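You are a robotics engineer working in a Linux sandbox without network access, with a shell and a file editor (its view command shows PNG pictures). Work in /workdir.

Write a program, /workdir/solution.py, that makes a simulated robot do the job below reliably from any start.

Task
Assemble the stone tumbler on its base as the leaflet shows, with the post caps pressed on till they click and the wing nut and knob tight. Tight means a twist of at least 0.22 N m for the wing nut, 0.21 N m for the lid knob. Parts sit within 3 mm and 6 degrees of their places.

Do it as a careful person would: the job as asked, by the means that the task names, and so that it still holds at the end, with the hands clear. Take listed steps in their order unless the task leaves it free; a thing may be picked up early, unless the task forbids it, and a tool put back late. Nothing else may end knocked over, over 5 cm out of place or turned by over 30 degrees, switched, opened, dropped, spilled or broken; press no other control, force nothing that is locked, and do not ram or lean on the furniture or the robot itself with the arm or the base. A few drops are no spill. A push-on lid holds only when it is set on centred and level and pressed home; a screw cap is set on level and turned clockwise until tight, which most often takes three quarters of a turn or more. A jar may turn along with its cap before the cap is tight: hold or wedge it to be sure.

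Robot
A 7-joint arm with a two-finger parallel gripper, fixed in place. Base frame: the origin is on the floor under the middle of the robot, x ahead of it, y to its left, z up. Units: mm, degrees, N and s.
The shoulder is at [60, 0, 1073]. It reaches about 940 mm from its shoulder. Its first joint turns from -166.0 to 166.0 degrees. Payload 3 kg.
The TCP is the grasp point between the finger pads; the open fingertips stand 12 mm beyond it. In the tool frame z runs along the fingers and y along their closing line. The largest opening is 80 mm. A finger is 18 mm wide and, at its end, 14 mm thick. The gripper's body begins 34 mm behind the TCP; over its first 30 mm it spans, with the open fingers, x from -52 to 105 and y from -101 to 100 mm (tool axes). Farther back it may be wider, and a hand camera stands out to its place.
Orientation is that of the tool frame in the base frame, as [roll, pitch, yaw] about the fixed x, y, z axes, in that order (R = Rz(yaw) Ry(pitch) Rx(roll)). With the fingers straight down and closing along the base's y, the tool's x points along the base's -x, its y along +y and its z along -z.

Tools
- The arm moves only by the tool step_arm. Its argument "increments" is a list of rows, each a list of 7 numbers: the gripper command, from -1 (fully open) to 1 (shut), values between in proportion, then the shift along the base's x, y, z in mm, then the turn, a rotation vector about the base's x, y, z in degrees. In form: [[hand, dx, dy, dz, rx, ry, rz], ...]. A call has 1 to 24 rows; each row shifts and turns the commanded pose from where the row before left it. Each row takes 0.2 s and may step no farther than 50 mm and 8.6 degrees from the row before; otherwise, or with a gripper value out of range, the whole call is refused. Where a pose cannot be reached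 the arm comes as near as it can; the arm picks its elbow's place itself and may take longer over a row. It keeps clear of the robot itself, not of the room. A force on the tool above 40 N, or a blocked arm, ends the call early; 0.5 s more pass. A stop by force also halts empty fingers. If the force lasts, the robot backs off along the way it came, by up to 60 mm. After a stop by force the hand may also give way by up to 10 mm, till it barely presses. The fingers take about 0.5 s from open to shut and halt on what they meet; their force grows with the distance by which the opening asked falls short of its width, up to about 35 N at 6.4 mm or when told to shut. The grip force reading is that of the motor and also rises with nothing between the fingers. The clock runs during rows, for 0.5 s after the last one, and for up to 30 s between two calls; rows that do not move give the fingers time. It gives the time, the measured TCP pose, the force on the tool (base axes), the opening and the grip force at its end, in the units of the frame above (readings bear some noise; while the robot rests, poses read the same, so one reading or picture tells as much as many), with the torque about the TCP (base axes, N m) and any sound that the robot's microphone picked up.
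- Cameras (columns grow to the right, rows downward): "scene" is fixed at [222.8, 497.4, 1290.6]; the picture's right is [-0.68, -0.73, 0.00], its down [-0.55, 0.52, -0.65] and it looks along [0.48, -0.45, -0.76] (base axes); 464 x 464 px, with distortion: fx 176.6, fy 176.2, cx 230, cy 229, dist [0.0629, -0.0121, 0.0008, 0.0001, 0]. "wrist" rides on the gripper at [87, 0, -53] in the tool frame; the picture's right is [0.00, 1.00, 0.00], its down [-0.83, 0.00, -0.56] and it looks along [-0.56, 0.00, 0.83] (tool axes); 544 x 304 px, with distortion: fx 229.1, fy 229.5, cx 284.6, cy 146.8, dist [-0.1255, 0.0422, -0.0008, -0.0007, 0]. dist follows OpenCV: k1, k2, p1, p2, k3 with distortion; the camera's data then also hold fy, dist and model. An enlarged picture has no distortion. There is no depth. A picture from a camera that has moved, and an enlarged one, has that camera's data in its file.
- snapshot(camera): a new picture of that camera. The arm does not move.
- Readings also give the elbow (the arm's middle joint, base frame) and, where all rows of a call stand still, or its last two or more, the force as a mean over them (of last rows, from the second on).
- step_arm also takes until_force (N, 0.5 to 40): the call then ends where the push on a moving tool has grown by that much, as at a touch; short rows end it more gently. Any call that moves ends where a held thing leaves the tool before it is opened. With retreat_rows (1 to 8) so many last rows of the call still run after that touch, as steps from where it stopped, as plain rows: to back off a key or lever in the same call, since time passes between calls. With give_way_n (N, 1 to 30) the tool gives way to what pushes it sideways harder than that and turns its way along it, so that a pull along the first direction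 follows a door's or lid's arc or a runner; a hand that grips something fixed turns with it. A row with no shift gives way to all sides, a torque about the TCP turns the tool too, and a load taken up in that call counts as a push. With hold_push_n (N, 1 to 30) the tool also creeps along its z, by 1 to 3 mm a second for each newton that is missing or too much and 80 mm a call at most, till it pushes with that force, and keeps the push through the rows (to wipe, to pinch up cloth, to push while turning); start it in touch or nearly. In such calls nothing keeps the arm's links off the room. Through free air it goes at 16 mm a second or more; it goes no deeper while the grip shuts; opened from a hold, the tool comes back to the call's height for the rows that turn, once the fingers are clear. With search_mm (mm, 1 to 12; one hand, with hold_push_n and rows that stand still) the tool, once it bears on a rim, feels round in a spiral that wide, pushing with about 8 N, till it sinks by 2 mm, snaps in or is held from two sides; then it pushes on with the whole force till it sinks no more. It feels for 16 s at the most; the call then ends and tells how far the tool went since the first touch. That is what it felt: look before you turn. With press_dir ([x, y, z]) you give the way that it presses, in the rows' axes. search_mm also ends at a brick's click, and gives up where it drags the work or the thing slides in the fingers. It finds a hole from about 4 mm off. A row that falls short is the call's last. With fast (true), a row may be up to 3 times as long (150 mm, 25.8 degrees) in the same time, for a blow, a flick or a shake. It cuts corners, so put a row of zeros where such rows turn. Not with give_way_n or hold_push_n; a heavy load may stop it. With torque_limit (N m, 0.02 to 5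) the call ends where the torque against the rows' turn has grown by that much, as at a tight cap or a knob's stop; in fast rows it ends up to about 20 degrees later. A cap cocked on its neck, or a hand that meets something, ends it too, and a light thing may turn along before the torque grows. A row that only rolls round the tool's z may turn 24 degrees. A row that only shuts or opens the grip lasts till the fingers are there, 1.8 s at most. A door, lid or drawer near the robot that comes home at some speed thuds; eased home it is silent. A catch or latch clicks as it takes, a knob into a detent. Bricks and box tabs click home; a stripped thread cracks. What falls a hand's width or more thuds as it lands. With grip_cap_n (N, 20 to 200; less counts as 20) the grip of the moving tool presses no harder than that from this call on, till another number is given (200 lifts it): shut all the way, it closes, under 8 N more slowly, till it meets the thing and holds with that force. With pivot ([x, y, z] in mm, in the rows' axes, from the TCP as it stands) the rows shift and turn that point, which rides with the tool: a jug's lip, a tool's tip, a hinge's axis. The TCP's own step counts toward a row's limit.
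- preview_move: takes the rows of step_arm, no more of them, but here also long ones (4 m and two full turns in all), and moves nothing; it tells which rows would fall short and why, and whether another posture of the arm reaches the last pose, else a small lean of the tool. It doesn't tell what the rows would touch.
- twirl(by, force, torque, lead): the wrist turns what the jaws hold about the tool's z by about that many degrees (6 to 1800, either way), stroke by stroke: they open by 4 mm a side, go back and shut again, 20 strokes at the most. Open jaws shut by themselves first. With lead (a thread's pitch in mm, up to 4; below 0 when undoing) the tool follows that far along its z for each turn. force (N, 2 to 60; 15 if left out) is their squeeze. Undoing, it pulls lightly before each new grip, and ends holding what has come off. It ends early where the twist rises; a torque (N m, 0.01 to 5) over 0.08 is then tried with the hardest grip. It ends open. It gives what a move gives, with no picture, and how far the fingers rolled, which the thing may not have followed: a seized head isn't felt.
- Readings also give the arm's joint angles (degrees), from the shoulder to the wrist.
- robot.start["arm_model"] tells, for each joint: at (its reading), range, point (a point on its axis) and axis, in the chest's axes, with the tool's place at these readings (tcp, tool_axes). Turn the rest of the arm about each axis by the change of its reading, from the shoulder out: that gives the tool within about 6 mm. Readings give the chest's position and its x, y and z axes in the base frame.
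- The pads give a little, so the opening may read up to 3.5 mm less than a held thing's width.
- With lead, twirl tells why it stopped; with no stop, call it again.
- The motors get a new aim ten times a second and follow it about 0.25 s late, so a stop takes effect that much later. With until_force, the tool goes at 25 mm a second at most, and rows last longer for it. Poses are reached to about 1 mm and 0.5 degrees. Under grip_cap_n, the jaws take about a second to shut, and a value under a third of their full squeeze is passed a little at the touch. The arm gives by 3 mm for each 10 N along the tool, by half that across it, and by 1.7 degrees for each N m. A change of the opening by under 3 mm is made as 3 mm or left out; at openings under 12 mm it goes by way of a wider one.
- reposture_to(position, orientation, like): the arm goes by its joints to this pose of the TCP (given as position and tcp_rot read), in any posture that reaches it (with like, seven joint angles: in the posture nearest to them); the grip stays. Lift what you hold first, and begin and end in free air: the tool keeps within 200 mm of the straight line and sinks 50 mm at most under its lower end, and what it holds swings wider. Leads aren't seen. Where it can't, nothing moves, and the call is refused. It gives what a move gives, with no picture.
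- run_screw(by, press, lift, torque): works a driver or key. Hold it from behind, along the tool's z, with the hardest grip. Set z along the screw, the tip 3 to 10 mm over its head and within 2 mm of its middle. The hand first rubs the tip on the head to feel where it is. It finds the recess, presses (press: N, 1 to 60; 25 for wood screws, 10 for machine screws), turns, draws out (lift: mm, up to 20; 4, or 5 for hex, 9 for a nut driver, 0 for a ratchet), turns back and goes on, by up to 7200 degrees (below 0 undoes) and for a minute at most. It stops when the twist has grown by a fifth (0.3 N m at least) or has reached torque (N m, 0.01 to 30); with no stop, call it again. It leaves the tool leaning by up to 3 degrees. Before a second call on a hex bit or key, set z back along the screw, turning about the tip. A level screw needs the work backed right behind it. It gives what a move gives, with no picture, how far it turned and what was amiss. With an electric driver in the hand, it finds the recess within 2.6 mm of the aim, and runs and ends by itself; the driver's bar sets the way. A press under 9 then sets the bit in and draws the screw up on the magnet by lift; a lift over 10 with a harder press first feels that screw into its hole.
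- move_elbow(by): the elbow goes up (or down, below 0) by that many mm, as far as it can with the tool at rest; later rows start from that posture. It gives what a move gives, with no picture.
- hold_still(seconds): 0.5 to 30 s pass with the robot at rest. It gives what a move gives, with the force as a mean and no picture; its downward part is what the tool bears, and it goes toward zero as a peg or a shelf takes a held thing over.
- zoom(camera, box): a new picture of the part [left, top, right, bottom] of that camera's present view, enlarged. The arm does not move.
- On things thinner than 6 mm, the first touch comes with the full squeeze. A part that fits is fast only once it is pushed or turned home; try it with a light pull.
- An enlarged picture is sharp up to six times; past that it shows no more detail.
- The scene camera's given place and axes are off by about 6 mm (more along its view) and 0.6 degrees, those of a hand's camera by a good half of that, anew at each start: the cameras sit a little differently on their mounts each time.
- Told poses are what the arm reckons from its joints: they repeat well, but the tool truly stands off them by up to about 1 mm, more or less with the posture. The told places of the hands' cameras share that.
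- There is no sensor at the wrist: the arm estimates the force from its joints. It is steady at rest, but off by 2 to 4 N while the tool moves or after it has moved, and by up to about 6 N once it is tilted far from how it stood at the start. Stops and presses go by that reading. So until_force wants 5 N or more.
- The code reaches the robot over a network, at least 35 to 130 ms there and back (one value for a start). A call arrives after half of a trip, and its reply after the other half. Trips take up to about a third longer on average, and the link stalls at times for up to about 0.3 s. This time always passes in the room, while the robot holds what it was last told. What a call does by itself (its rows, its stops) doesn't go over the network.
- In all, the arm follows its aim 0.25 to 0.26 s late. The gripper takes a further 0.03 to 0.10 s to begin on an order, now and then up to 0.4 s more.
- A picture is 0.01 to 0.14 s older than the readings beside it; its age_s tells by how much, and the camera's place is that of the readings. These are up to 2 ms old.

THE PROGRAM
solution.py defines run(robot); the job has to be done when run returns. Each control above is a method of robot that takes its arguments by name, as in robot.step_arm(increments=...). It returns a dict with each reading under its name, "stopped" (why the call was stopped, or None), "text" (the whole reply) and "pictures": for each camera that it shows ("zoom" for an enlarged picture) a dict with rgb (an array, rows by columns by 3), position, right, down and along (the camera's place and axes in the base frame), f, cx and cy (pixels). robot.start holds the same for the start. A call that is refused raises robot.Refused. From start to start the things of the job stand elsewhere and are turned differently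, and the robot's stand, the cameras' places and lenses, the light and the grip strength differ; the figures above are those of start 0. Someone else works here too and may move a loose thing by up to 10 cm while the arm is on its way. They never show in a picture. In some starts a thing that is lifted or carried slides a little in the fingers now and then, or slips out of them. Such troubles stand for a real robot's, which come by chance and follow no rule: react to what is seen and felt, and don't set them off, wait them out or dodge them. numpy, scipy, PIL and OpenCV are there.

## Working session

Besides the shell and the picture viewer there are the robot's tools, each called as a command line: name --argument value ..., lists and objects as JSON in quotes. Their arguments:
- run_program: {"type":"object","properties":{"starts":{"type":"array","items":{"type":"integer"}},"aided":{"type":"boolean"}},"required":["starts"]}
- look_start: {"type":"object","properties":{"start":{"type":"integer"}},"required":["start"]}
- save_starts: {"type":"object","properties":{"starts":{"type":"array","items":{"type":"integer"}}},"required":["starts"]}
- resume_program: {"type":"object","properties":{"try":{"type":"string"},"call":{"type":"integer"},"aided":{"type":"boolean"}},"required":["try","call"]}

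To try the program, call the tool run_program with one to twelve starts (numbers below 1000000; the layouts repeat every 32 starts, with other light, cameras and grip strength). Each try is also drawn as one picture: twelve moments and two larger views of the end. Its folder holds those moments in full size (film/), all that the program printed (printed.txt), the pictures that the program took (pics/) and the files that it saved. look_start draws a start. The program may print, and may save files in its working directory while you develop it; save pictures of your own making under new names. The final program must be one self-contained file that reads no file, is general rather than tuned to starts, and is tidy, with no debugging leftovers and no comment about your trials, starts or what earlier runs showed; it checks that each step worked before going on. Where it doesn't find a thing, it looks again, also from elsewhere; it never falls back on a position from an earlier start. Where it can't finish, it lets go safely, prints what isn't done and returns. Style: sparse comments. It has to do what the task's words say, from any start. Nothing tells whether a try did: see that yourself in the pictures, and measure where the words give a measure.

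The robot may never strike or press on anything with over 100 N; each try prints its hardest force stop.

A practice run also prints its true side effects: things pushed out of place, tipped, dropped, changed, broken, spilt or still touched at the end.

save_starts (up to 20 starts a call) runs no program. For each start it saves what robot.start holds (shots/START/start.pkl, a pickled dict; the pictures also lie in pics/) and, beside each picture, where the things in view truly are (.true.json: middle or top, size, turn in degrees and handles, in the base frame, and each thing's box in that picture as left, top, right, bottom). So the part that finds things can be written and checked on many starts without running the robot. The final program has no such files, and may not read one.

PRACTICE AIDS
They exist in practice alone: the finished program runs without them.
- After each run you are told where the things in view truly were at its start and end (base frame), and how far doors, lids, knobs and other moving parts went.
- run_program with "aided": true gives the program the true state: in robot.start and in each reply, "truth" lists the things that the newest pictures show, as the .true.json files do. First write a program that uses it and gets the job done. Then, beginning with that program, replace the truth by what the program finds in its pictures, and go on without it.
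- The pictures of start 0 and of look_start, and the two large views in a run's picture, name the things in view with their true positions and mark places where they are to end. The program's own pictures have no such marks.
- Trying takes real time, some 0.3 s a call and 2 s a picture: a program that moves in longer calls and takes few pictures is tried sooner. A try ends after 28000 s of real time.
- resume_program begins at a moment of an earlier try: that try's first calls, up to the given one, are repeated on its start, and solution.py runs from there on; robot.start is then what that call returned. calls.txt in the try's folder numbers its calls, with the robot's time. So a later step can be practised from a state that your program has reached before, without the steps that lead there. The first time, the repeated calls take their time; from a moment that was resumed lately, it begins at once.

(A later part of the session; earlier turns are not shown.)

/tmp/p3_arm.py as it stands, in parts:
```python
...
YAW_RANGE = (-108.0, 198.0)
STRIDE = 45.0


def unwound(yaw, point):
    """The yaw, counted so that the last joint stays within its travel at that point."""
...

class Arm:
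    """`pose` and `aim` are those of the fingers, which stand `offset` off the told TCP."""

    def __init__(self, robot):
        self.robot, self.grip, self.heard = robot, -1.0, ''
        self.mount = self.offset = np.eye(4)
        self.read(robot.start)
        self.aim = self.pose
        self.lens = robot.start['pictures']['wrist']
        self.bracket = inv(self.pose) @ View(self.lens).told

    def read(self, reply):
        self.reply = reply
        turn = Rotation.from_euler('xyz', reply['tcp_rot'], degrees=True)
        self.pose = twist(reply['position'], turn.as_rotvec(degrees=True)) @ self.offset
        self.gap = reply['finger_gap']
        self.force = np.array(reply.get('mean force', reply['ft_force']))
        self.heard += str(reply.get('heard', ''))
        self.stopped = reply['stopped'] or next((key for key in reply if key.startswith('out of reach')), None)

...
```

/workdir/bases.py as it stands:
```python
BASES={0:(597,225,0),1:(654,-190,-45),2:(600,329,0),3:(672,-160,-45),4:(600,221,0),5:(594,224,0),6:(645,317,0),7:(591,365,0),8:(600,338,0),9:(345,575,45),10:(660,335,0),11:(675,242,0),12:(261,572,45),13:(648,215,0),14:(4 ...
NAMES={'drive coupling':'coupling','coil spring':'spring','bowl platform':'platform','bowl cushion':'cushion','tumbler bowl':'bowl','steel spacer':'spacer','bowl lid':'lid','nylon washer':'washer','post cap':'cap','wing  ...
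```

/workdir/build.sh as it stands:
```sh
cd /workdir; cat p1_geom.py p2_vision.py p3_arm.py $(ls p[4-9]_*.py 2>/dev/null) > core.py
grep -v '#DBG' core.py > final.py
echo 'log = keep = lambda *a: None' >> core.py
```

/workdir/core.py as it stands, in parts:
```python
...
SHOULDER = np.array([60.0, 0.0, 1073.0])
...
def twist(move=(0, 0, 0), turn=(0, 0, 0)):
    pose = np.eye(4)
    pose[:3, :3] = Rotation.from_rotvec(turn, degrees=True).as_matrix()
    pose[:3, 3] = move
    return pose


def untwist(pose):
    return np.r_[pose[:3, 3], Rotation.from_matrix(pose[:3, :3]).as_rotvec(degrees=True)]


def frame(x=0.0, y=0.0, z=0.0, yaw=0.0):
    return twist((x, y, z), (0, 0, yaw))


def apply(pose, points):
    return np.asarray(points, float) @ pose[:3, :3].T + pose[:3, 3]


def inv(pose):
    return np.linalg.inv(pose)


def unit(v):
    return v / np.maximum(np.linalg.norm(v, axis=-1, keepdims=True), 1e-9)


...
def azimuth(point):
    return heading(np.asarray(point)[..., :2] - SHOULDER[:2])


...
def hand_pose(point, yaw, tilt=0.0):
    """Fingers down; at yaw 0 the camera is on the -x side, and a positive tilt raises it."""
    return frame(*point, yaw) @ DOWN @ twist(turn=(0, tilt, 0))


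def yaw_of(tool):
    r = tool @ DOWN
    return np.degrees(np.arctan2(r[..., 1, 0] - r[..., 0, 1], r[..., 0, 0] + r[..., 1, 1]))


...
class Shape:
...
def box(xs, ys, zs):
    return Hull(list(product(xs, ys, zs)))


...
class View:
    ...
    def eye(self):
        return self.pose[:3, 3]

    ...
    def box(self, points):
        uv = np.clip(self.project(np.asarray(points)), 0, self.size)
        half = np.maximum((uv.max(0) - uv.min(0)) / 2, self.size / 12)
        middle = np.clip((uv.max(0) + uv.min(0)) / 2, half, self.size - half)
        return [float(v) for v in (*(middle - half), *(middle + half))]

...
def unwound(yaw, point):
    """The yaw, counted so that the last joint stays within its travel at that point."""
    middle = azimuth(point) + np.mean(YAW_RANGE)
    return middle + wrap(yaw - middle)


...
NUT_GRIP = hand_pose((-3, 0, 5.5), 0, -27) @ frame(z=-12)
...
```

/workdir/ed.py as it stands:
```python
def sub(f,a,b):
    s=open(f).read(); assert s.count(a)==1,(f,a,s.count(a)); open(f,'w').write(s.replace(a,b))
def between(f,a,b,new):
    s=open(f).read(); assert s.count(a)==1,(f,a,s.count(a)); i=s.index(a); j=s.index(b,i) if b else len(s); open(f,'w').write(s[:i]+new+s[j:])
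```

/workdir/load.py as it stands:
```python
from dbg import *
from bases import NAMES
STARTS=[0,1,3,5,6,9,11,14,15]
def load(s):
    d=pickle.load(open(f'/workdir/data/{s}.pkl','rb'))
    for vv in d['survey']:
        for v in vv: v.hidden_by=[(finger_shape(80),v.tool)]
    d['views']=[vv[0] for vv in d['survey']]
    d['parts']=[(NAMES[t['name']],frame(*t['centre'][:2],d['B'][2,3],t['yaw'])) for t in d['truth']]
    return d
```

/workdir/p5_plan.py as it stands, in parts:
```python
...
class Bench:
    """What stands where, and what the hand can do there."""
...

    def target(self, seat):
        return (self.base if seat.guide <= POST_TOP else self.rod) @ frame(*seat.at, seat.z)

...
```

run_program --starts '[15]' --aided true

```text
start 15: the program ran to its end; ended at 128 s after 58 calls; force stops 0; side effects: none; picture: runs/044_start15/film.png
truly, at the start (base frame, mm): drive coupling middle [562.0, 130.0, 746.0], turned -93.0 degrees; coil spring middle [824.0, 138.0, 747.0], turned 52.0 degrees; coil spring middle [567.0, 33.0, 747.0], turned -64.0 degrees; coil spring middle [794.0, 192.0, 747.0], turned 158.0 degrees; coil spring middle [572.0, -51.0, 747.0], turned -15.0 degrees; bowl platform middle [761.0, -60.0, 794.0], turned 127.0 degrees; bowl cushion middle [491.0, 97.0, 735.0], turned 68.0 degrees; tumbler bowl middle [776.0, 326.0, 767.0], turned -174.0 degrees; steel spacer middle [623.0, -85.0, 735.0], turned 166.0 degrees; bowl lid middle [540.0, 354.0, 744.0], turned 51.0 degrees; nylon washer middle [623.0, 2.0, 735.0], turned 160.0 degrees; post cap middle [670.0, 334.0, 740.0], turned -5.0 degrees; post cap middle [506.0, 157.0, 740.0], turned 176.0 degrees; post cap middle [479.0, -143.0, 740.0], turned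 -147.0 degrees; post cap middle [537.0, -4.0, 740.0], turned 93.0 degrees; wing nut middle [547.0, -175.0, 739.0], turned 77.0 degrees
truly, at the end (base frame, mm): drive coupling middle [562.0, 130.0, 746.0], turned -93.0 degrees; coil spring middle [824.0, 138.0, 747.0], turned 52.0 degrees; coil spring middle [567.0, 33.0, 747.0], turned -64.0 degrees; coil spring middle [794.0, 192.0, 747.0], turned 158.0 degrees; coil spring middle [572.0, -51.0, 747.0], turned -15.0 degrees; bowl platform middle [761.0, -60.0, 794.0], turned 127.0 degrees; bowl cushion middle [491.0, 97.0, 735.0], turned 68.0 degrees; tumbler bowl middle [776.0, 326.0, 767.0], turned -174.0 degrees; steel spacer middle [623.0, -85.0, 735.0], turned 166.0 degrees; bowl lid middle [540.0, 354.0, 744.0], turned 51.0 degrees; nylon washer middle [623.0, 2.0, 735.0], turned 160.0 degrees; post cap middle [670.0, 334.0, 740.0], turned -5.0 degrees; post cap middle [506.0, 157.0, 740.0], turned 176.0 degrees; wing nut middle [547.0, -175.0, 739.0], turned 77.0 degrees; lid knob middle [615.0, -189.0, 739.0], turned 29.0 degrees
```

```bash
cd /workdir && cat runs/044*/log.txt | cut -c1-330
```

```text
swing t=3 yaw=-0 el=[-52. -13. 322.] j=[ 16. -24.  -6. 148.  -3.  56.   2.] 
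start t=9 yaw=110 el=[245.   3. 217.] j=[  16.   34.  -15.   90.   33.   74. -132.] 
  fwd t=11 yaw=81 el=[224.  14. 237.] j=[  20.   29.  -18.  104.   45.   56. -115.] 
  fwd t=13 yaw=51 el=[201.  27. 256.] j=[ 26.  24. -19. 114.  53.  37. -94.] 
  fwd t=15 yaw=20 el=[192.  54. 259.] j=[ 36.  24. -24. 120.  56.  20. -66.] 
  fwd t=17 yaw=-10 el=[187. 108. 245.] j=[ 55.  29. -40. 122.  46.  12. -22.] 
  fwd t=19 yaw=-41 el=[179. 191. 195.] j=[ 74.  45. -61. 118.  42.  25.  20.] 
   ! 9 step_arm stopped in row 4: the arm was blocked (forearm on something outside); the commanded pose is now the measured one  [692.3, 129.3, 917.8] [76.3, 50.2, -65.3, 114.0, 34.1, 34.2, 45.9] []
  fwd t=21 yaw=-59 el=[181. 208. 176.] j=[ 76.  50. -65. 114.  34.  34.  46.] stopped in row 4: the arm was blocked (forearm on something outside); the commanded pose is now the measured one
back t=28 yaw=111 el=[242. -11. 219.] j=[  11.   33.   -8.   90.   30.   73. -131.] 
   ! 17 step_arm stopped in row 5: the arm was blocked (forearm on something outside); the commanded pose is now the measured one  [693.7, 130.7, 917.0] [75.4, 51.1, -65.3, 111.6, 31.5, 38.3, 53.7] []
  fwd t=39 yaw=-66 el=[186. 207. 171.] j=[ 75.  51. -65. 112.  32.  38.  54.] stopped in row 5: the arm was blocked (forearm on something outside); the commanded pose is now the measured one
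back t=46 yaw=111 el=[242. -19. 219.] j=[   8.   33.   -4.   90.   28.   72. -130.] 
   ! 20 move_elbow None  [702.0, 117.6, 941.4] [7.5, 33.3, -4.3, 89.9, 27.6, 72.5, -129.5] ['out of reach, approached as far as the arm can']
elbow t=47 yaw=111 el=[242. -19. 219.] j=[   8.   33.   -4.   90.   28.   72. -130.] out of reach, approached as far as the arm can
t: 47.0 | position: [702.0, 117.6, 941.4] | tcp_rot: [179.9, 27.2, -59.0] | ft_force: [-1.1, -0.4, -1.0] | moment: [0.01, -0.06, -0.08] | finger_gap: 80.0 | gripper_force: 0.0 | joint angles: [7.5, 33.3, -4.3, 89.9 [ 0.12 -0.03 -0.06  0.   -0.   -0.  ]
   ! 26 step_arm stopped in row 5: the arm was blocked (forearm on something outside); the commanded pose is now the measured one  [693.9, 131.4, 917.5] [76.8, 54.4, -67.6, 110.3, 34.9, 41.2, 54.0] []
  fwd t=58 yaw=-68 el=[185. 218. 158.] j=[ 77.  54. -68. 110.  35.  41.  54.] stopped in row 5: the arm was blocked (forearm on something outside); the commanded pose is now the measured one
   ! 27 step_arm stopped in row 2: the arm was blocked; the commanded pose is now the measured one  [693.4, 132.2, 926.8] [77.3, 54.2, -68.7, 109.9, 34.1, 43.0, 55.3] []
back t=59 yaw=-69 el=[183. 217. 161.] j=[ 77.  54. -69. 110.  34.  43.  55.] stopped in row 2: the arm was blocked; the commanded pose is now the measured one
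   ! 28 move_elbow None  [693.5, 131.3, 926.4] [44.7, 27.8, -30.9, 111.1, -19.7, 38.8, 89.6] ['out of reach, approached as far as the arm can']
elbow t=61 yaw=-69 el=[199.  79. 247.] j=[ 45.  28. -31. 111. -20.  39.  90.] out of reach, approached as far as the arm can
t: 60.8 | position: [693.5, 131.3, 926.4] | tcp_rot: [179.9, 27.0, 122.8] | ft_force: [1.8, -0.2, -0.9] | moment: [0.14, 0.18, -0.17] | finger_gap: 80.0 | gripper_force: 0.0 | joint angles: [44.7, 27.8, -30.9, 111. [-0.54 -0.4   0.72 -0.05  0.   -0.09]
start t=70 yaw=111 el=[108. -36. 306.] j=[ -34.    7.   38.  127.   22.   63. -131.] 
  fwd t=72 yaw=81 el=[ 91. -18. 313.] j=[ -33.    2.   37.  138.   37.   46. -115.] 
  fwd t=74 yaw=51 el=[ 67.  11. 320.] j=[-30.  -4.  38. 146.  53.  30. -97.] 
  fwd t=76 yaw=20 el=[ 59.  26. 320.] j=[-27.  -5.  43. 151.  57.  12. -69.] 
  fwd t=78 yaw=-10 el=[ 58.  61. 315.] j=[-53. -10.  72. 155.  28.   3.  -9.] 
  fwd t=80 yaw=-41 el=[ 47. 175. 272.] j=[-66. -31.  89. 151.  34.  16.  25.] 
  fwd t=82 yaw=-71 el=[ 50. 249. 206.] j=[-70. -49.  92. 142.  37.  38.  54.] 
back t=88 yaw=111 el=[109. -26. 307.] j=[ -19.    6.   22.  127.   24.   63. -132.] 
  fwd t=99 yaw=-71 el=[ 54. 209. 245.] j=[-70. -39.  91. 143.  23.  33.  63.] 
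back t=106 yaw=111 el=[111. -19. 307.] j=[  -5.    5.    8.  127.   25.   64. -133.] 
   ! 48 move_elbow None  [544.2, 91.3, 971.5] [-5.3, 5.4, 8.5, 126.8, 25.5, 63.9, -133.1] ['out of reach, approached as far as the arm can']
elbow t=107 yaw=111 el=[111. -19. 307.] j=[  -5.    5.    8.  127.   26.   64. -133.] out of reach, approached as far as the arm can
t: 106.9 | position: [544.2, 91.3, 971.5] | tcp_rot: [179.9, 27.0, -58.3] | ft_force: [-1.8, 1.2, -1.8] | moment: [0.1, -0.15, -0.05] | finger_gap: 80.0 | gripper_force: 0.0 | joint angles: [-5.3, 5.4, 8.5, 126.8,  [ 0. -0.  0. -0. -0. -0.]
  fwd t=118 yaw=-71 el=[ 57. 184. 264.] j=[-70. -33.  91. 144.  13.  32.  70.] 
back t=125 yaw=111 el=[111. -15. 307.] j=[   3.    6.    0.  127.   26.   64. -134.] 
   ! 57 move_elbow None  [544.7, 91.5, 971.3] [2.7, 5.4, 0.4, 126.7, 26.1, 64.2, -133.7] ['out of reach, approached as far as the arm can']
elbow t=126 yaw=111 el=[111. -15. 307.] j=[   3.    5.    0.  127.   26.   64. -134.] out of reach, approached as far as the arm can
t: 125.5 | position: [544.7, 91.5, 971.3] | tcp_rot: [179.9, 27.0, -58.2] | ft_force: [-1.2, 1.2, -1.3] | moment: [-0.04, 0.0, 0.06] | finger_gap: 80.0 | gripper_force: 0.1 | joint angles: [2.7, 5.4, 0.4, 126.7, 26 [-0.09  0.09 -0.06  0.05 -0.    0.09]
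real 50 {'step_arm': [54, 47.60000000000003], 'move_elbow': [4, 1.9]}
```

```bash
cd /workdir && sed -n 66,110p p5_plan.py; sed -n 1,21p p5_plan.py; cat > ik.py <<'E'
import pickle, numpy as np
from core import *
S=pickle.load(open('shots/15/start.pkl','rb')); M=S['arm_model']
if __name__=='__main__': print(M, S['joint angles'], S['elbow'])
E
python3 ik.py
```

```text
        self.tall = KDTree(points[points[:, 2] > TABLE + 45][::7], 32, balanced_tree=False)

    def cells(self, x, y):
        return x.clip(0, self.size - 1).astype(np.int32) * self.size + y.clip(0, self.size - 1).astype(np.int32)

    def shortfalls(self, tools, gap):
        """How far each pose would have to rise to keep each of the margins."""
        x, y, z = (np.float32(tools[:, i, :3]) @ hand_points(round(gap)) + np.float32(tools[:, i, 3:] - self.corner[i])
                   for i in range(3))
        cells = self.cells(x, y)
        return np.array([(heights.take(cells) - z).max(1) for heights in self.maps]).T

    def link_cost(self, tools):
        last, wrist, forearm = posture(tools)
        left = unit(np.cross(tools[:, :3, 2], wrist - last))
        centres = np.array([(last + wrist) / 2, *(wrist + back * forearm + aside * left for back, aside in FOREARM)])
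        room = self.tall.query(centres, distance_upper_bound=LINK_RADIUS + 25)[0].min(0) - LINK_RADIUS
        return np.where(room > 0, (np.maximum(25 - room, 0) / 12) ** 2, np.inf)

    def rate(self, tools, gap, slack=0.0):
        """Costs, infinite for poses that are out of reach or would touch, and by how much each has to be raised."""
        cost, lift = np.maximum(strain(tools), strain(raised(tools, 120))) + self.link_cost(tools), np.zeros(len(tools))
        possible = np.isfinite(cost)
        if possible.any():
            short = self.shortfalls(tools[possible], gap)
            lift[possible] = np.clip(short[:, 2], 0, slack)
            cost[possible] += CRAMP[(short <= lift[possible, None]).sum(1)]
        return cost + lift / 40, lift


# ---------------------------------------------------------------- the parts, and ways to hold them

ROD_TIP_HEIGHT = 84.3 + ROD_TOP


class Seat(NamedTuple):
    """Where a part goes. Heights count from the table: its underside, and the top of what it goes onto.

    It may be let go up to `slide` above that. A fallen part is set down with the hand at `tilt`.
    """
    kind: str
    z: float
    guide: float = ROD_TIP_HEIGHT
    at: tuple = (0, 0)
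    slide: float = 0.0


# ---------------------------------------------------------------- room for the hand

CABLE = np.array([(75, -40, 25), (128, -68, 6), (172, -237, 6), (292, -267, 6)], float)
FIXTURES = Shape([box((-13, 13), (-98, 98), (0, 9)),
                  *(Hull([p + d for p in pair for d in square(3, 0) + square(3, -6)]) for pair in zip(CABLE, CABLE[1:])),
                  Hull([(u, v, z) for v in (-130, 480) for u, z in ((195, 0), (195, 4), (380, 215), (384, 215))])])
SHELF_POST = Shape([box((-450, -398), (210, 262), (100, 600))])
HAND = Shape([Hull([(sx * x, sy * y, z) for sx in (1, -1) for sy in (1, -1) for x, y, z in
                    ((18, 102, -34.3), (21, 102, -60), (18, 102, -98), (33, 36, -88), (33, 36, -104))]),
              Lathe([(0, 0), (45, 0), (45, 70), (0, 70)], at=(0, 0, -175)),
              box((-53, -18), (-17, 17), (-87, -45)),
              Hull([(92 + x, y, -64 + z) for x, z in ((0, 18), (18, 0), (0, -18), (-18, 0)) for y in (-16, 16)]),
              Hull([(x, y, z + dz) for x, z in ((30, -95), (85, -72)) for y in (-12, 12) for dz in (-7, 7)])])
MARGINS = (2, 4, 7, 12)
CRAMP = np.array([np.inf, 7.0, 2.5, 0.7, 0.0])
UPPER_ARM, LOWER_ARM, LINK_RADIUS = 326.6, 392.8, 55.0
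FOREARM = [(0, -5), (0, 35), (0, 75), (50, 72), (100, 62), (150, 45), (200, 22), *product(range(50, 400, 50), [0])]


{'at': [6.63, -13.82, -21.34, 139.49, -6.26, 53.51, -10.49], 'range': [[-164.0, 164.0], [-99.0, 99.0], [-164.0, 164.0], [6.0, 174.0], [-164.0, 164.0], [-33.0, 179.0], [-209.0, 119.0]], 'point': [[60.0, 0.0, 0.0], [60.0, 0.0, 0.0], [-15.0, -8.7, 306.9], [62.6, -29.9, 325.2], [412.7, -103.6, 163.2], [412.7, -103.6, 163.2], [499.4, -119.6, 56.3]], 'axis': [[0.0, 0.0, 1.0], [-0.1154, 0.9933, 0.0], [-0.2373, -0.0276, 0.9711], [0.2435, 0.966, 0.0869], [0.7912, -0.146, -0.5938], [0.1809, 0.9835, -0.0008], [0.0009, -0.001, -1.0]], 'slides': [False, False, False, False, False, False, False], 'tcp': [499.5, -119.7, -43.7], 'tool_axes': [[-1.0, -0.0011, -0.0009], [-0.0011, 1.0, -0.001], [0.0009, -0.001, -1.0]]} [6.6, -13.8, -21.3, 139.5, -6.3, 53.5, -10.5] [62.9, -30.1, 1397.9]
```

```bash
cd /workdir && cat > ik.py <<'E'
import pickle, numpy as np
from core import *
np.set_printoptions(precision=0,suppress=True,linewidth=200)
S=pickle.load(open('shots/15/start.pkl','rb')); M=S['arm_model']
AT=np.array(M['at']); PT=np.array(M['point'])+(0,0,1073); AX=np.array(M['axis']); AX/=np.linalg.norm(AX,axis=1)[:,None]
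T0=np.eye(4); T0[:3,:3]=Rotation.from_matrix(np.array(M['tool_axes']).T).as_matrix(); T0[:3,3]=np.array(M['tcp'])+(0,0,1073)
def fk(q):
    T=np.eye(4); ps=[]; ax=[]
    for p,a,d in zip(PT,AX,q-AT):
        ps.append(apply(T,p)); ax.append(T[:3,:3]@a)
        T=T@frame(*p)@twist(turn=a*d)@frame(*-p)
    return T@T0,np.array(ps),np.array(ax)
def solve(q,goal,W=np.ones(7)):
    for _ in range(3):
        T,ps,ax=fk(q)
        J=np.vstack([np.cross(ax,T[:3,3]-ps).T/1000,ax.T])
        e=np.r_[(goal-T)[:3,3]/1000,np.radians(untwist(goal@inv(T))[3:])]
        Jw=J*W
        q=q+np.degrees(W*(Jw.T@np.linalg.solve(Jw@Jw.T+1e-6*np.eye(6),e)))
    return q
def elbow(q):
    T,ps,ax=fk(q); return apply(frame(yaw=-azimuth(T[:3,3])),ps[3]-SHOULDER)
if __name__=='__main__':
  for c,q0 in (((698,125,900),[16,34,-15,90,33,74,-132.]),((540,100,930),[-34,7,38,127,22,63,-131.])):
    c=np.array(c,float); az=azimuth(c); w=lambda y,dz=0: frame(*c+(0,0,dz),az+y)@NUT_GRIP
    q=solve(np.array(q0),w(110))
    for y in np.arange(110,-71,-2.5):
        q=solve(q,w(y))
        if (y-110)%30==0: print(y,elbow(q),q)
E
python3 ik.py
```

```text
110.0 [251.   3. 208.] [  16.   36.  -14.   90.   34.   72. -134.]
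80.0 [223.  12. 238.] [  20.   29.  -17.  104.   44.   55. -115.]
50.0 [201.  28. 256.] [ 26.  24. -19. 114.  53.  37. -93.]
20.0 [192.  52. 259.] [ 35.  24. -23. 120.  55.  19. -65.]
-10.0 [187. 109. 244.] [ 56.  29. -41. 122.  46.  13. -21.]
-40.0 [179. 192. 195.] [ 75.  45. -61. 118.  42.  25.  20.]
-70.0 [186. 229. 140.] [ 78.  59. -70. 109.  39.  45.  54.]
110.0 [119. -46. 301.] [ -34.   10.   38.  128.   21.   59. -131.]
80.0 [ 90. -17. 313.] [ -34.    2.   38.  138.   37.   46. -115.]
50.0 [ 67.  11. 319.] [-32.  -4.  41. 146.  52.  30. -97.]
20.0 [ 60.  27. 320.] [-30.  -5.  46. 151.  58.  12. -69.]
-10.0 [ 59.  60. 316.] [-53. -10.  72. 155.  26.   2.  -6.]
-40.0 [ 47. 173. 273.] [-66. -31.  89. 151.  33.  16.  26.]
-70.0 [ 51. 244. 211.] [-70. -48.  92. 142.  36.  38.  54.]
```

```bash
cd /workdir && cat > t22.py <<'E'
from ik import *
from bases import BASES
def nominal(goal):
    az=azimuth(goal[:3,3]); y=unwound(yaw_of(goal),goal[:3,3])
    q=np.array([az,10,0,120,0,50,az-y]); T=fk(q)[0]
    d=untwist(goal@inv(T))[3:]
    for s in np.linspace(0,1,12)[1:]:
        g=twist(turn=s*d)@T; g[:3,3]=(1-s)*T[:3,3]+s*goal[:3,3]; q=solve(q,g,np.array([1,1,1e-3,1,1,1,1]))
    return q
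def links(q):
    T,ps,ax=fk(q); wrist=ps[5]; last=T[:3,3]-207*T[:3,2]; fore=-ax[4]; left=ax[5]
    return np.array([(last+wrist)/2,*(wrist+b*fore+a*left for b,a in FOREARM),ps[3],ps[3]+ax[3]*40,ps[3]-ax[3]*40])
def room(q,base):
    p=apply(inv(base),links(q)); d=np.maximum(np.maximum((-450,210)-p[:,:2],p[:,:2]-(-398,262)),0)
    return np.linalg.norm(d,axis=1).min()-55
if __name__=='__main__':
    b=frame(698,125,730,0)
    print('contact',[room(np.array(q),b).round() for q in ([75.5,55.4,-65.2,111.1,37.5,38,51],[76.3,50.2,-65.3,114,34.1,34.2,45.9],[77.3,54.2,-68.7,109.9,34.1,43,55.3])])
    for r in (350,500,650):
      for tilt in (0,25,-25):
        g=lambda y: hand_pose((60+r,0,1000),y,tilt)
        q=nominal(g(-90)); out=[]
        for y in np.arange(-90,181,5):
            q=solve(q,g(y))
            if y%45==0: out.append(round(elbow(q)[1]))
        print(r,tilt,out)
    for k,(x,y,t) in BASES.items():
        b=frame(x,y,730,t); c=apply(b,(0,0,149)); az=azimuth(c); w=lambda y,dz=0: frame(*c+(0,0,dz),az+y)@NUT_GRIP
        q=nominal(w(180)); out=[]
        for y in np.r_[np.arange(180,206,5),np.arange(205,-41,-5)][6:]:
            q=solve(q,w(y))
            if y in(205,150,90,45,20,5,-10,-40): out.append(f'{y}:e{elbow(q)[1]:.0f} r{room(q,b):.0f} j7={q[6]:.0f}')
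        print(k,*out,sep=' | ')
E
python3 t22.py
```

```text
contact [np.float64(-24.0), np.float64(-8.0), np.float64(-23.0)]
350 0 [0, -25, -52, -80, -111, -147, -186]
350 25 [12, -2, 0, 2, -12, -46, -112]
350 -25 [-12, -47, -113, -211, -274, -294, -289]
500 0 [0, 0, -1, -1, -1, -2, -2]
500 25 [-10, -13, -4, 7, 11, 6, -13]
500 -25 [10, -2, -22, -58, -21, 55, 72]
650 0 [0, -9, -18, -28, -39, -51, -64]
650 25 [-21, -28, -12, 1, -4, -19, -49]
650 -25 [21, 2, -24, -68, -110, -113, -81]
0 | 205:e9 r247 j7=-197 | 150:e-11 r269 j7=-160 | 90:e-10 r280 j7=-124 | 45:e7 r273 j7=-95 | 20:e24 r248 j7=-73 | 5:e41 r220 j7=-50 | -10:e80 r188 j7=-22 | -40:e189 r91 j7=19
1 | 205:e11 r273 j7=-198 | 150:e-12 r301 j7=-159 | 90:e-11 r316 j7=-121 | 45:e10 r294 j7=-91 | 20:e31 r255 j7=-68 | 5:e53 r225 j7=-46 | -10:e91 r195 j7=-21 | -40:e187 r131 j7=21
2 | 205:e11 r276 j7=-198 | 150:e-13 r327 j7=-159 | 90:e-11 r344 j7=-121 | 45:e11 r305 j7=-91 | 20:e33 r264 j7=-67 | 5:e55 r235 j7=-46 | -10:e93 r205 j7=-21 | -40:e187 r147 j7=21
3 | 205:e11 r276 j7=-198 | 150:e-13 r321 j7=-159 | 90:e-11 r338 j7=-121 | 45:e11 r303 j7=-91 | 20:e33 r261 j7=-67 | 5:e55 r232 j7=-46 | -10:e93 r202 j7=-21 | -40:e187 r143 j7=21
4 | 205:e9 r244 j7=-197 | 150:e-11 r266 j7=-160 | 90:e-10 r277 j7=-123 | 45:e7 r270 j7=-95 | 20:e24 r246 j7=-73 | 5:e42 r219 j7=-50 | -10:e80 r186 j7=-22 | -40:e189 r88 j7=19
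5 | 205:e9 r247 j7=-197 | 150:e-10 r269 j7=-160 | 90:e-10 r280 j7=-124 | 45:e7 r273 j7=-95 | 20:e23 r248 j7=-73 | 5:e40 r221 j7=-51 | -10:e79 r188 j7=-22 | -40:e189 r90 j7=19
6 | 205:e14 r269 j7=-199 | 150:e-16 r316 j7=-157 | 90:e-14 r333 j7=-118 | 45:e12 r295 j7=-88 | 20:e37 r253 j7=-63 | 5:e62 r224 j7=-43 | -10:e100 r194 j7=-20 | -40:e183 r136 j7=22
7 | 205:e12 r277 j7=-198 | 150:e-14 r345 j7=-158 | 90:e-12 r357 j7=-120 | 45:e12 r312 j7=-90 | 20:e34 r272 j7=-65 | 5:e58 r243 j7=-45 | -10:e96 r214 j7=-21 | -40:e186 r161 j7=21
8 | 205:e11 r276 j7=-198 | 150:e-13 r333 j7=-158 | 90:e-12 r350 j7=-120 | 45:e11 r307 j7=-90 | 20:e33 r265 j7=-66 | 5:e56 r237 j7=-45 | -10:e94 r207 j7=-21 | -40:e186 r150 j7=21
9 | 205:e12 r223 j7=-198 | 150:e-14 r251 j7=-158 | 90:e-12 r261 j7=-120 | 45:e12 r248 j7=-90 | 20:e34 r225 j7=-66 | 5:e57 r196 j7=-45 | -10:e96 r164 j7=-21 | -40:e186 r71 j7=21
10 | 205:e16 r266 j7=-201 | 150:e-19 r326 j7=-156 | 90:e-17 r343 j7=-116 | 45:e11 r296 j7=-85 | 20:e39 r253 j7=-61 | 5:e65 r224 j7=-40 | -10:e102 r195 j7=-18 | -40:e179 r141 j7=23
11 | 205:e13 r241 j7=-199 | 150:e-15 r272 j7=-157 | 90:e-13 r285 j7=-119 | 45:e12 r271 j7=-88 | 20:e37 r231 j7=-64 | 5:e61 r202 j7=-43 | -10:e99 r171 j7=-20 | -40:e184 r96 j7=22
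12 | 205:e10 r266 j7=-197 | 150:e-12 r289 j7=-159 | 90:e-11 r302 j7=-122 | 45:e9 r290 j7=-93 | 20:e28 r253 j7=-70 | 5:e48 r224 j7=-48 | -10:e87 r193 j7=-22 | -40:e188 r116 j7=20
13 | 205:e11 r232 j7=-198 | 150:e-13 r258 j7=-159 | 90:e-11 r268 j7=-121 | 45:e11 r257 j7=-91 | 20:e31 r232 j7=-67 | 5:e54 r204 j7=-46 | -10:e92 r172 j7=-21 | -40:e187 r79 j7=21
14 | 205:e8 r286 j7=-196 | 150:e-9 r345 j7=-161 | 90:e-11 r364 j7=-126 | 45:e5 r325 j7=-99 | 20:e18 r288 j7=-78 | 5:e31 r257 j7=-56 | -10:e68 r227 j7=-23 | -40:e192 r164 j7=17
15 | 205:e13 r168 j7=-199 | 150:e-15 r199 j7=-158 | 90:e-13 r204 j7=-119 | 45:e12 r184 j7=-89 | 20:e36 r161 j7=-64 | 5:e60 r138 j7=-44 | -10:e98 r104 j7=-20 | -40:e184 r11 j7=22
```

```bash
cd /workdir && cat > t23.py <<'E'
from t22 import *
import json,glob
from bases import NAMES
for k,(x,y,t) in BASES.items():
    b=frame(x,y,730,t); T={}
    for f in glob.glob(f'shots/{k}/pics/*.true.json'):
        d=json.load(open(f)); d=d['things'] if isinstance(d,dict) and 'things' in d else d
        for th in d:
            c=th.get('centre') or th.get('middle')
            if c and th['name'] in NAMES: T[tuple(c)]=NAMES[th['name']]
    out=[]
    for c,n in T.items():
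        az=azimuth(np.array(c,float)); rs=[room(nominal(hand_pose((*c[:2],z),az)),b) for z in (760,980)]
        out.append((round(min(rs)),n,np.round(apply(inv(b),c)[:2]).astype(int).tolist()))
    print(k,np.round(apply(inv(b),(60,0,0))[:2]),sorted(out)[:3])
E
python3 t23.py; sed -n 1,60p t10.py | head -50
```

```text
0 [-537. -225.] [(60, 'lid', [-150, 229]), (120, 'spring', [-136, 106]), (155, 'bowl', [37, 273])]
1 [-554. -286.] [(67, 'lid', [-124, 281]), (159, 'spring', [-47, 164]), (162, 'coupling', [-159, 28])]
2 [-540. -329.] [(57, 'lid', [-163, 234]), (114, 'cap', [-177, 97]), (131, 'spring', [-230, 53])]
3 [-546. -320.] [(112, 'lid', [-104, 199]), (117, 'cap', [-194, 79]), (158, 'spring', [-180, 30])]
4 [-540. -221.] [(54, 'lid', [-154, 235]), (127, 'cap', [-180, 53]), (130, 'spring', [-109, 116])]
5 [-534. -224.] [(44, 'lid', [-142, 332]), (103, 'washer', [-179, 94]), (133, 'spring', [-93, 138])]
6 [-585. -317.] [(38, 'lid', [-146, 340]), (117, 'cap', [-115, 150]), (161, 'spring', [-74, 117])]
7 [-531. -365.] [(60, 'lid', [-167, 230]), (172, 'bowl', [55, 256]), (175, 'spring', [-153, 32])]
8 [-540. -338.] [(25, 'lid', [-190, 287]), (117, 'spring', [-145, 128]), (130, 'bowl', [49, 329])]
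9 [-608. -205.] [(33, 'lid', [-143, 290]), (72, 'cap', [-158, 148]), (130, 'cap', [-177, 37])]
10 [-600. -335.] [(34, 'lid', [-153, 321]), (38, 'spacer', [-240, 156]), (138, 'nut', [-131, 94])]
11 [-615. -242.] [(51, 'lid', [-126, 282]), (161, 'nut', [-143, 23]), (174, 'bowl', [93, 241])]
12 [-547. -262.] [(93, 'lid', [-100, 244]), (146, 'cap', [-93, 117]), (174, 'spring', [-169, 1])]
13 [-588. -215.] [(47, 'lid', [-117, 364]), (73, 'spring', [-192, 119]), (99, 'spring', [-99, 184])]
14 [-435. -326.] [(132, 'lid', [-79, 262]), (174, 'spacer', [-203, 30]), (180, 'cap', [-114, 69])]
15 [-645. -116.] [(11, 'lid', [-165, 238]), (93, 'cap', [-35, 218]), (99, 'cap', [-199, 41])]
from load import *
import time,sys
RAD=dict(spring=9.5,coupling=19,platform=85,cap=9,cushion=27,bowl=74,spacer=14,nut=21,lid=75,washer=12,knob=16)
def layout(seed,Bs):
    r=np.random.default_rng(seed); B=Bs[seed%len(Bs)]; parts=[]
    while True:
      parts=[]; ok=True
      for k in['bowl','lid','platform','cushion','coupling','nut','knob','spacer','washer']+['spring']*4+['cap']*4:
        for _ in range(500):
            lo,hi={'bowl':((20,130),(118,335)),'lid':((-150,180),(-75,370)),'platform':((25,-300),(105,-165))}.get(k,((-235+RAD[k],-355+RAD[k]),(185,200)))
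            p=r.uniform(lo,hi); P=B@frame(*p,0,r.uniform(0,360)); rr=np.linalg.norm(P[:2,3]-SHOULDER[:2])
            db=min(np.linalg.norm(np.maximum(np.abs(p)-75,0)),np.linalg.norm(np.maximum(np.abs(p)-(13,98),0)))-RAD[k]
            dc=np.linalg.norm(np.vstack([np.linspace(a,b,20) for a,b in zip(CABLE,CABLE[1:])])[:,:2]-p,axis=1).min()-RAD[k]
            if db>(-3 if k=='bowl' else 13) and dc>8 and 275<rr<(890 if RAD[k]>50 else 830) and all(apart(P,q)>RAD[k]+RAD[kk]+(14 if 'bowl' in(k,kk) else 20) for kk,q in parts): parts.append((k,P)); break
        else: ok=False
      if ok: return B,parts
def sim(B,parts,tag):
    b=Bench(B); b.loose=[Part(k,p) for k,p in parts]; out=[]; t=time.time()
    d=lambda p:f"{p.kind}{apply(inv(B),p.pose[:3,3])[:2].round()}r{np.linalg.norm(p.pose[:2,3]-SHOULDER[:2]):.0f}"
    try:
        for n in range(30):
            if not b.steps: break
            g=b.next_grasp(); p=g.part
            if not g.seat.guide: out.append(f'MOVE {d(p)} c{g.cost:.0f}->{np.round(g.seat.at)}')
            elif g.cost>8: out.append(f'{d(p)} c{g.cost:.0f} t{lean_of(g.tool@DOWN):.0f}')
            p.pose=b.target(g.seat); p.moves+=1; p.seat=g.seat; g.seat.guide and b.note(p)
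        else: out.append('LOOP')
    except Trouble as e: out.append(f'FAIL {e} '+' '.join(d(p) for p in b.loose if p.kind in [s.kind for s in b.steps[0]]))
    if len(sys.argv)<2 or any(w in ' '.join(out) for w in('FAIL','LOOP','bowl','platform','lid')): print(tag,f'{time.time()-t:.0f}s','; '.join(out),flush=True)
if __name__=='__main__':
  D=[load(s) for s in STARTS]
  if len(sys.argv)<2:
    for s,d in zip(STARTS,D):
        ps=d['parts']+([('knob',d['B']@frame(-90,-345))] if len(d['parts'])<17 else []); sim(d['B'],ps,s)
  else:
    for seed in range(int(sys.argv[1]),int(sys.argv[2])): sim(*layout(seed,[d['B'] for d in D]),seed)
```

```bash
cd /workdir
grep -n "SHOULDER =\|^TABLE\|^import\|^from\|^def unit\|^def apply\|^def twist\|^def untwist\|^def frame" -A0 p1_geom.py; sed -n 1,75p p1_geom.py; python3 - <<'E'
import pickle
for k in range(16):
    S=pickle.load(open(f'/workdir/shots/{k}/start.pkl','rb')); print(k,S['chest position'],S['chest axes'][0],S['joint angles'],S['position'])
E
```

```text
2:from collections import Counter
3:from contextlib import suppress
4:from functools import cache, cached_property, reduce
5:from itertools import product
6:from typing import NamedTuple
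--
8:import cv2
9:import numpy as np
10:from scipy.optimize import least_squares
11:from scipy.spatial import ConvexHull, KDTree
12:from scipy.spatial.transform import Rotation
--
14:TABLE = 730.0
15:SHOULDER = np.array([60.0, 0.0, 1073.0])
--
24:def twist(move=(0, 0, 0), turn=(0, 0, 0)):
--
31:def untwist(pose):
--
35:def frame(x=0.0, y=0.0, z=0.0, yaw=0.0):
--
39:def apply(pose, points):
--
47:def unit(v):
"""Assembles the stone tumbler: finds the parts by their outlines and stacks them in the leaflet's order."""
from collections import Counter
from contextlib import suppress
from functools import cache, cached_property, reduce
from itertools import product
from typing import NamedTuple

import cv2
import numpy as np
from scipy.optimize import least_squares
from scipy.spatial import ConvexHull, KDTree
from scipy.spatial.transform import Rotation

TABLE = 730.0
SHOULDER = np.array([60.0, 0.0, 1073.0])


class Trouble(Exception):
    """A step did not work."""


# ---------------------------------------------------------------- poses (4 x 4; mm, degrees)

def twist(move=(0, 0, 0), turn=(0, 0, 0)):
    pose = np.eye(4)
    pose[:3, :3] = Rotation.from_rotvec(turn, degrees=True).as_matrix()
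    pose[:3, 3] = move
    return pose


def untwist(pose):
    return np.r_[pose[:3, 3], Rotation.from_matrix(pose[:3, :3]).as_rotvec(degrees=True)]


def frame(x=0.0, y=0.0, z=0.0, yaw=0.0):
    return twist((x, y, z), (0, 0, yaw))


def apply(pose, points):
    return np.asarray(points, float) @ pose[:3, :3].T + pose[:3, 3]


def inv(pose):
    return np.linalg.inv(pose)


def unit(v):
    return v / np.maximum(np.linalg.norm(v, axis=-1, keepdims=True), 1e-9)


def wrap(angle, period=360.0):
    return (angle + period / 2) % period - period / 2


def heading(v):
    return np.degrees(np.arctan2(v[..., 1], v[..., 0]))


def azimuth(point):
    return heading(np.asarray(point)[..., :2] - SHOULDER[:2])


def lean_of(pose):
    return np.degrees(np.arccos(np.clip(pose[2, 2], -1, 1)))


def apart(a, b):
    return np.linalg.norm(a[:2, 3] - b[:2, 3])


def span(reach, step):
    return np.arange(-int(reach / step), int(reach / step) + 1) * float(step)


DOWN = np.diag([-1.0, 1.0, -1.0, 1.0])
0 [0.2, -0.1, 1073.1] [1.0, -0.0002, 0.0] [-18.8, -30.6, -1.1, 153.8, -0.7, 56.8, -19.4] [402.7, -124.5, 1038.5]
1 [0.1, 0.1, 1073.1] [1.0, 0.0002, 0.0] [31.0, -17.4, 0.5, 145.1, 0.2, 52.3, 31.4] [423.4, 223.3, 1022.6]
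2 [-0.1, -0.1, 1073.0] [1.0, -0.0002, 0.0] [26.9, -18.4, 1.5, 142.2, 0.6, 56.2, 28.0] [439.6, 205.8, 1046.9]
3 [0.0, 0.2, 1073.0] [1.0, 0.0, 0.0] [24.1, -28.5, 1.7, 153.2, 1.0, 55.2, 25.1] [395.0, 162.4, 1031.8]
4 [-0.0, 0.1, 1073.1] [1.0, 0.0, 0.0] [-13.9, -39.8, -2.7, 150.8, -1.8, 69.0, -15.5] [382.7, -98.4, 1100.9]
5 [0.1, 0.2, 1073.0] [1.0, 0.0, 0.0] [4.2, -26.3, 0.6, 147.0, 0.3, 59.2, 4.6] [453.1, 33.0, 1060.3]
6 [-0.0, 0.1, 1072.9] [1.0, -0.0002, 0.0] [75.5, -27.4, 7.6, 142.4, 3.9, 64.8, 80.6] [102.6, 397.5, 1095.2]
7 [0.1, 0.0, 1072.9] [1.0, -0.0002, 0.0] [24.0, -36.3, 0.3, 151.4, 0.1, 64.9, 24.1] [379.4, 143.9, 1081.7]
8 [-0.1, 0.0, 1072.9] [1.0, 0.0, 0.0] [18.0, -39.3, -1.3, 149.9, -0.9, 69.4, 17.3] [386.2, 96.6, 1104.5]
9 [0.3, 0.2, 1073.0] [1.0, 0.0004, 0.0] [42.7, -9.4, 0.0, 131.5, 0.0, 57.9, 42.7] [417.4, 330.8, 1056.6]
10 [0.1, 0.2, 1073.1] [1.0, 0.0, 0.0] [23.1, -13.2, 0.2, 132.6, 0.1, 60.7, 23.3] [492.8, 185.9, 1075.6]
11 [0.0, -0.2, 1073.0] [1.0, 0.0, 0.0] [11.0, -38.4, -1.2, 151.6, -0.8, 66.9, 10.3] [396.6, 57.2, 1089.7]
12 [0.1, 0.1, 1073.0] [1.0, 0.0, 0.0] [67.9, -10.0, 0.9, 137.0, 0.3, 52.9, 68.6] [229.3, 439.4, 1026.1]
13 [0.1, -0.0, 1073.0] [1.0, -0.0002, 0.0] [-4.4, -21.8, -16.4, 141.6, -7.1, 59.4, -16.2] [454.3, -158.3, 1064.8]
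14 [-0.0, 0.1, 1073.1] [1.0, -0.0002, 0.0] [36.4, -30.2, 0.9, 142.0, 0.5, 68.0, 37.0] [367.9, 236.2, 1114.4]
15 [0.1, 0.1, 1073.2] [1.0, 0.0, 0.0] [6.6, -13.8, -21.3, 139.5, -6.3, 53.5, -10.5] [499.5, -119.7, 1029.3]
```

```bash
cd /workdir && python3 - <<'E'
from ed import *
sub('p3_arm.py','''class Arm:
''','''class Linkage:
    """The arm's joints, which get from pose to pose with the least turning that will do."""

    def __init__(self, start):
        model, chest = start['arm_model'], np.array(start['chest position'])
        self.zero, self.limits = np.array(model['at']), np.array(model['range']).T
        self.points, self.axes = model['point'] + chest, unit(np.array(model['axis']))
        self.tool = twist(model['tcp'] + chest, Rotation.from_matrix(np.array(model['tool_axes']).T).as_rotvec(degrees=True))

    def place(self, angles):
        """The tool's pose, a point on each joint's axis, and these axes."""
        moved, points, axes = np.eye(4), [], []
        for point, axis, turn in zip(self.points, self.axes, Rotation.from_rotvec(
                self.axes * (angles - self.zero)[:, None], degrees=True).as_matrix()):
            points.append(apply(moved, point))
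            axes.append(moved[:3, :3] @ axis)
            moved = moved @ np.vstack([np.c_[turn, point - turn @ point], (0, 0, 0, 1)])
        return moved @ self.tool, np.array(points), np.array(axes)

    def step(self, angles, goal, swivel=0.0):
        """The angles at a pose nearby; `swivel` swings the elbow to the right on top of that."""
        for push in (swivel, 0):
            tool, points, axes = self.place(angles)
            rates = np.c_[np.cross(axes, tool[:3, 3] - points) / 1000, axes].T
            error = np.r_[np.degrees((goal - tool)[:3, 3] / 1000), untwist(goal @ inv(tool))[3:]]
            idle = np.linalg.svd(rates)[2][-1]
            leftward = np.cross(points[3] - SHOULDER, points[5] - SHOULDER) @ (idle[:3] @ np.cross(axes[:3], points[3] - SHOULDER))
            turns = rates.T @ np.linalg.solve(rates @ rates.T + 1e-4 * np.eye(6), error)
            angles = np.clip(angles + turns - push * np.sign(leftward) * idle, *self.limits)
        return angles

    def foresee(self, angles, poses):
        """For each pose: the centres of balls that cover the forearm, and how far the elbow is off to the left."""
        balls, offsets = [], []
        for pose in poses:
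            angles = self.step(angles, pose)
            _, points, axes = self.place(angles)
            balls.append(points[5] + FOREARM @ [-axes[4], axes[5]])
            offsets.append((points[3] - SHOULDER) @ unit(np.cross((0, 0, 1), points[5] - SHOULDER)))
        return np.array(balls), np.array(offsets)


class Arm:
''')
sub('p3_arm.py','''STRIDE = 45.0
''','''STRIDE = 45.0
UPPER_ARM, LOWER_ARM, LINK_RADIUS = 326.6, 392.8, 55.0
FOREARM = np.array([(0, -5), (0, 35), (0, 75), (50, 72), (100, 62), (150, 45), (200, 22), *product(range(50, 400, 50), [0])])
''')
sub('p5_plan.py','''UPPER_ARM, LOWER_ARM, LINK_RADIUS = 326.6, 392.8, 55.0
FOREARM = [(0, -5), (0, 35), (0, 75), (50, 72), (100, 62), (150, 45), (200, 22), *product(range(50, 400, 50), [0])]
''','')
sub('p3_arm.py','''        self.mount = self.offset = np.eye(4)
''','''        self.mount = self.offset = np.eye(4)
        self.linkage = Linkage(robot.start)
''')
sub('p3_arm.py','''        self.gap = reply['finger_gap']
''','''        self.gap, self.angles = reply['finger_gap'], np.array(reply['joint angles'])
''')
sub('p5_plan.py','''SHELF_POST = Shape([box((-450, -398), (210, 262), (100, 600))])
''','''RACK_CORNER = np.array([-398.0, 210.0])
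SHELF_POST = Shape([box(RACK_CORNER[0] + (-52, 0), RACK_CORNER[1] + (0, 52), (100, 600))])
''')
sub('p5_plan.py','''    def target(self, seat):
''','''    def elbow_room(self, balls):
        """How near the forearm comes to the rack."""
        offsets = (apply(inv(self.base), balls)[..., :2] - RACK_CORNER) * (1, -1)
        return np.linalg.norm(np.maximum(offsets, 0), axis=-1).min() - LINK_RADIUS

    def target(self, seat):
''')
E
sed -i 's/RACK_CORNER\[0\] + (-52, 0), RACK_CORNER\[1\] + (0, 52)/RACK_CORNER[0] - np.array([52, 0]), RACK_CORNER[1] + np.array([0, 52])/' p5_plan.py
sh build.sh; cat > t24.py <<'E'
from t22 import *
import time
L=Linkage(S); b=Bench(frame(698,125,730,0))
for c,yaw,tilt in (((540,354,980),36,0),((540,354,980),200,0),((540,354,980),-60,0),((698,125,1000),10,0),((450,-100,1000),10,25),((780,320,1000),200,35),((400,0,1000),0,0)):
    g=hand_pose(c,yaw,tilt); q=q0=nominal(g); print(c,yaw,tilt)
    for k in range(7):
        t=time.time(); balls,off=L.foresee(q,[g]); mid=L.place((q+q0)/2)[0]
        print('   ',q,off,round(b.elbow_room(balls)),'sag',(mid-g)[:3,3],np.round(untwist(mid@inv(g))[3:]))
        for _ in range(2): q=L.step(q,g,8)
t=time.time(); L.foresee(q,[g]*40); print(time.time()-t)
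E
python3 t24.py
```

```text
(540, 354, 980) 36 0
    [ 36.  14.   0. 114.   0.  52.   0.] [0.] 20 sag [0. 0. 0.] [ 0. -0. -0.]
    [ 26.  14.  11. 114.  -3.  52.   3.] [-12.] 25 sag [-0. -0. -1.] [-0.  0.  0.]
    [ 15.  15.  22. 114.  -7.  52.   5.] [-25.] 31 sag [-0. -0. -3.] [-0.  0.  0.]
    [  5.  16.  33. 114. -11.  52.   8.] [-39.] 38 sag [-1. -1. -7.] [-1.  1.  0.]
    [ -5.  19.  44. 114. -16.  53.  11.] [-56.] 47 sag [ -3.  -1. -14.] [-1.  1.  0.]
    [-14.  23.  54. 114. -22.  55.  15.] [-78.] 55 sag [ -6.  -2. -25.] [-2.  2.  0.]
    [-21.  28.  63. 113. -30.  57.  20.] [-105.] 64 sag [-12.  -2. -42.] [-4.  3.  1.]
(540, 354, 980) 200 0
    [  36.   14.    0.  114.    0.   52. -164.] [0.] 20 sag [0. 0. 0.] [ 0. -0.  0.]
    [  26.   14.   11.  114.   -3.   52. -161.] [-12.] 25 sag [-0. -0. -1.] [-0.  0.  0.]
    [  15.   15.   22.  114.   -7.   52. -159.] [-25.] 31 sag [-0. -0. -3.] [-0.  0.  0.]
    [   5.   16.   33.  114.  -11.   52. -156.] [-39.] 38 sag [-1. -1. -7.] [-1.  1.  0.]
    [  -5.   19.   44.  114.  -16.   53. -153.] [-56.] 47 sag [ -3.  -1. -14.] [-1.  1.  0.]
    [ -14.   23.   54.  114.  -22.   55. -149.] [-78.] 55 sag [ -6.  -2. -25.] [-2.  2.  0.]
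    [ -21.   28.   63.  113.  -30.   57. -144.] [-105.] 64 sag [-12.  -2. -42.] [-4.  3.  1.]
(540, 354, 980) -60 0
    [ 36.  14.   0. 114.   0.  52.  96.] [0.] 20 sag [0. 0. 0.] [ 0. -0. -0.]
    [ 26.  14.  11. 114.  -3.  52.  99.] [-12.] 25 sag [-0. -0. -1.] [-0.  0.  0.]
    [ 15.  15.  22. 114.  -7.  52. 101.] [-25.] 31 sag [-0. -0. -3.] [-0.  0.  0.]
    [  5.  16.  33. 114. -11.  52. 104.] [-39.] 38 sag [-1. -1. -7.] [-1.  1.  0.]
    [ -5.  19.  44. 114. -16.  53. 107.] [-56.] 47 sag [ -3.  -1. -14.] [-1.  1.  0.]
    [-14.  23.  54. 114. -22.  55. 111.] [-78.] 55 sag [ -6.  -2. -25.] [-2.  2.  0.]
    [-21.  28.  63. 113. -30.  57. 116.] [-105.] 64 sag [-12.  -2. -42.] [-4.  3.  1.]
(698, 125, 1000) 10 0
    [ 11.  21.   0. 100.  -0.  58.   1.] [0.] 218 sag [0. 0. 0.] [ 0. -0. -0.]
    [  1.  22.  11. 100.  -5.  59.   4.] [-16.] 227 sag [-0.  0. -1.] [-0.  0.  0.]
    [ -9.  23.  22. 100. -10.  59.   7.] [-32.] 237 sag [-1.  0. -4.] [-0.  0.  0.]
    [-18.  25.  33. 100. -15.  60.  11.] [-50.] 247 sag [ -2.   1. -10.] [-0.  1.  0.]
    [-27.  28.  44. 100. -22.  61.  15.] [-71.] 256 sag [ -5.   2. -20.] [-1.  2.  0.]
    [-34.  33.  54.  99. -29.  64.  19.] [-94.] 266 sag [ -9.   5. -34.] [-2.  4.  1.]
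    [-40.  39.  63.  98. -37.  67.  23.] [-119.] 278 sag [-16.  10. -54.] [-3.  6.  2.]
(450, -100, 1000) 10 25
    [-10.  -6.   0. 134.  -9.  76. -17.] [0.] 288 sag [0. 0. 0.] [-0. -0. -0.]
    [  1.  -6. -11. 134. -10.  76. -16.] [-6.] 291 sag [0. 0. 0.] [-0. -0. -0.]
    [ 12.  -6. -22. 134. -11.  76. -15.] [-12.] 293 sag [ 0. -0.  1.] [-0. -0. -0.]
    [ 24.  -7. -33. 134. -12.  76. -14.] [-20.] 296 sag [ 0. -0.  2.] [-0. -0. -0.]
    [ 35.  -8. -45. 134. -14.  77. -12.] [-30.] 300 sag [ 1. -0.  5.] [-0. -1. -0.]
    [ 46. -10. -55. 134. -16.  77. -10.] [-44.] 306 sag [ 1. -1. 10.] [-1. -1. -0.]
    [ 57. -14. -65. 133. -19.  78.  -7.] [-66.] 315 sag [ 2. -2. 19.] [-1. -2. -0.]
(780, 320, 1000) 200 35
    [  24.   34.   -0.   94.   -7.   17. -170.] [0.] 150 sag [0. 0. 0.] [-0. -0. -0.]
    [  17.   34.    8.   94.  -17.   18. -163.] [-15.] 162 sag [-0.  0. -1.] [-0.  0.  0.]
    [  10.   35.   16.   93.  -27.   20. -157.] [-30.] 174 sag [-1.  1. -4.] [-0.  0.  0.]
    [   3.   37.   24.   92.  -37.   22. -151.] [-47.] 188 sag [-2.  3. -9.] [-0.  1.  0.]
    [  -4.   39.   33.   91.  -47.   25. -146.] [-65.] 200 sag [ -5.   6. -18.] [-1.  2.  1.]
    [ -11.   43.   42.   90.  -56.   28. -142.] [-85.] 211 sag [-11.  11. -31.] [-1.  4.  2.]
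    [ -16.   47.   51.   89.  -65.   33. -138.] [-105.] 222 sag [-20.  19. -50.] [-2.  6.  3.]
(400, 0, 1000) 0 0
    [ -0. -32.  -0. 161.   0.  51.  -0.] [0.] 205 sag [0. 0. 0.] [-0. -0. -0.]
    [  9. -33. -10. 161.  -7.  51.   5.] [-33.] 213 sag [0. 0. 1.] [-0. -0. -0.]
    [ 18. -34. -20. 161. -14.  52.  11.] [-67.] 222 sag [ 0. -0.  3.] [-0. -0. -0.]
    [ 27. -36. -29. 160. -21.  54.  16.] [-103.] 232 sag [-0. -0.  6.] [-0. -0. -0.]
    [ 36. -39. -38. 160. -28.  56.  22.] [-139.] 243 sag [-1. -1. 12.] [-0. -1. -0.]
    [ 45. -44. -46. 159. -35.  60.  27.] [-178.] 254 sag [-2. -1. 20.] [-0. -1. -0.]
    [ 52. -50. -53. 158. -42.  65.  33.] [-216.] 265 sag [-4. -2. 30.] [-1. -2. -0.]
0.0544588565826416
```

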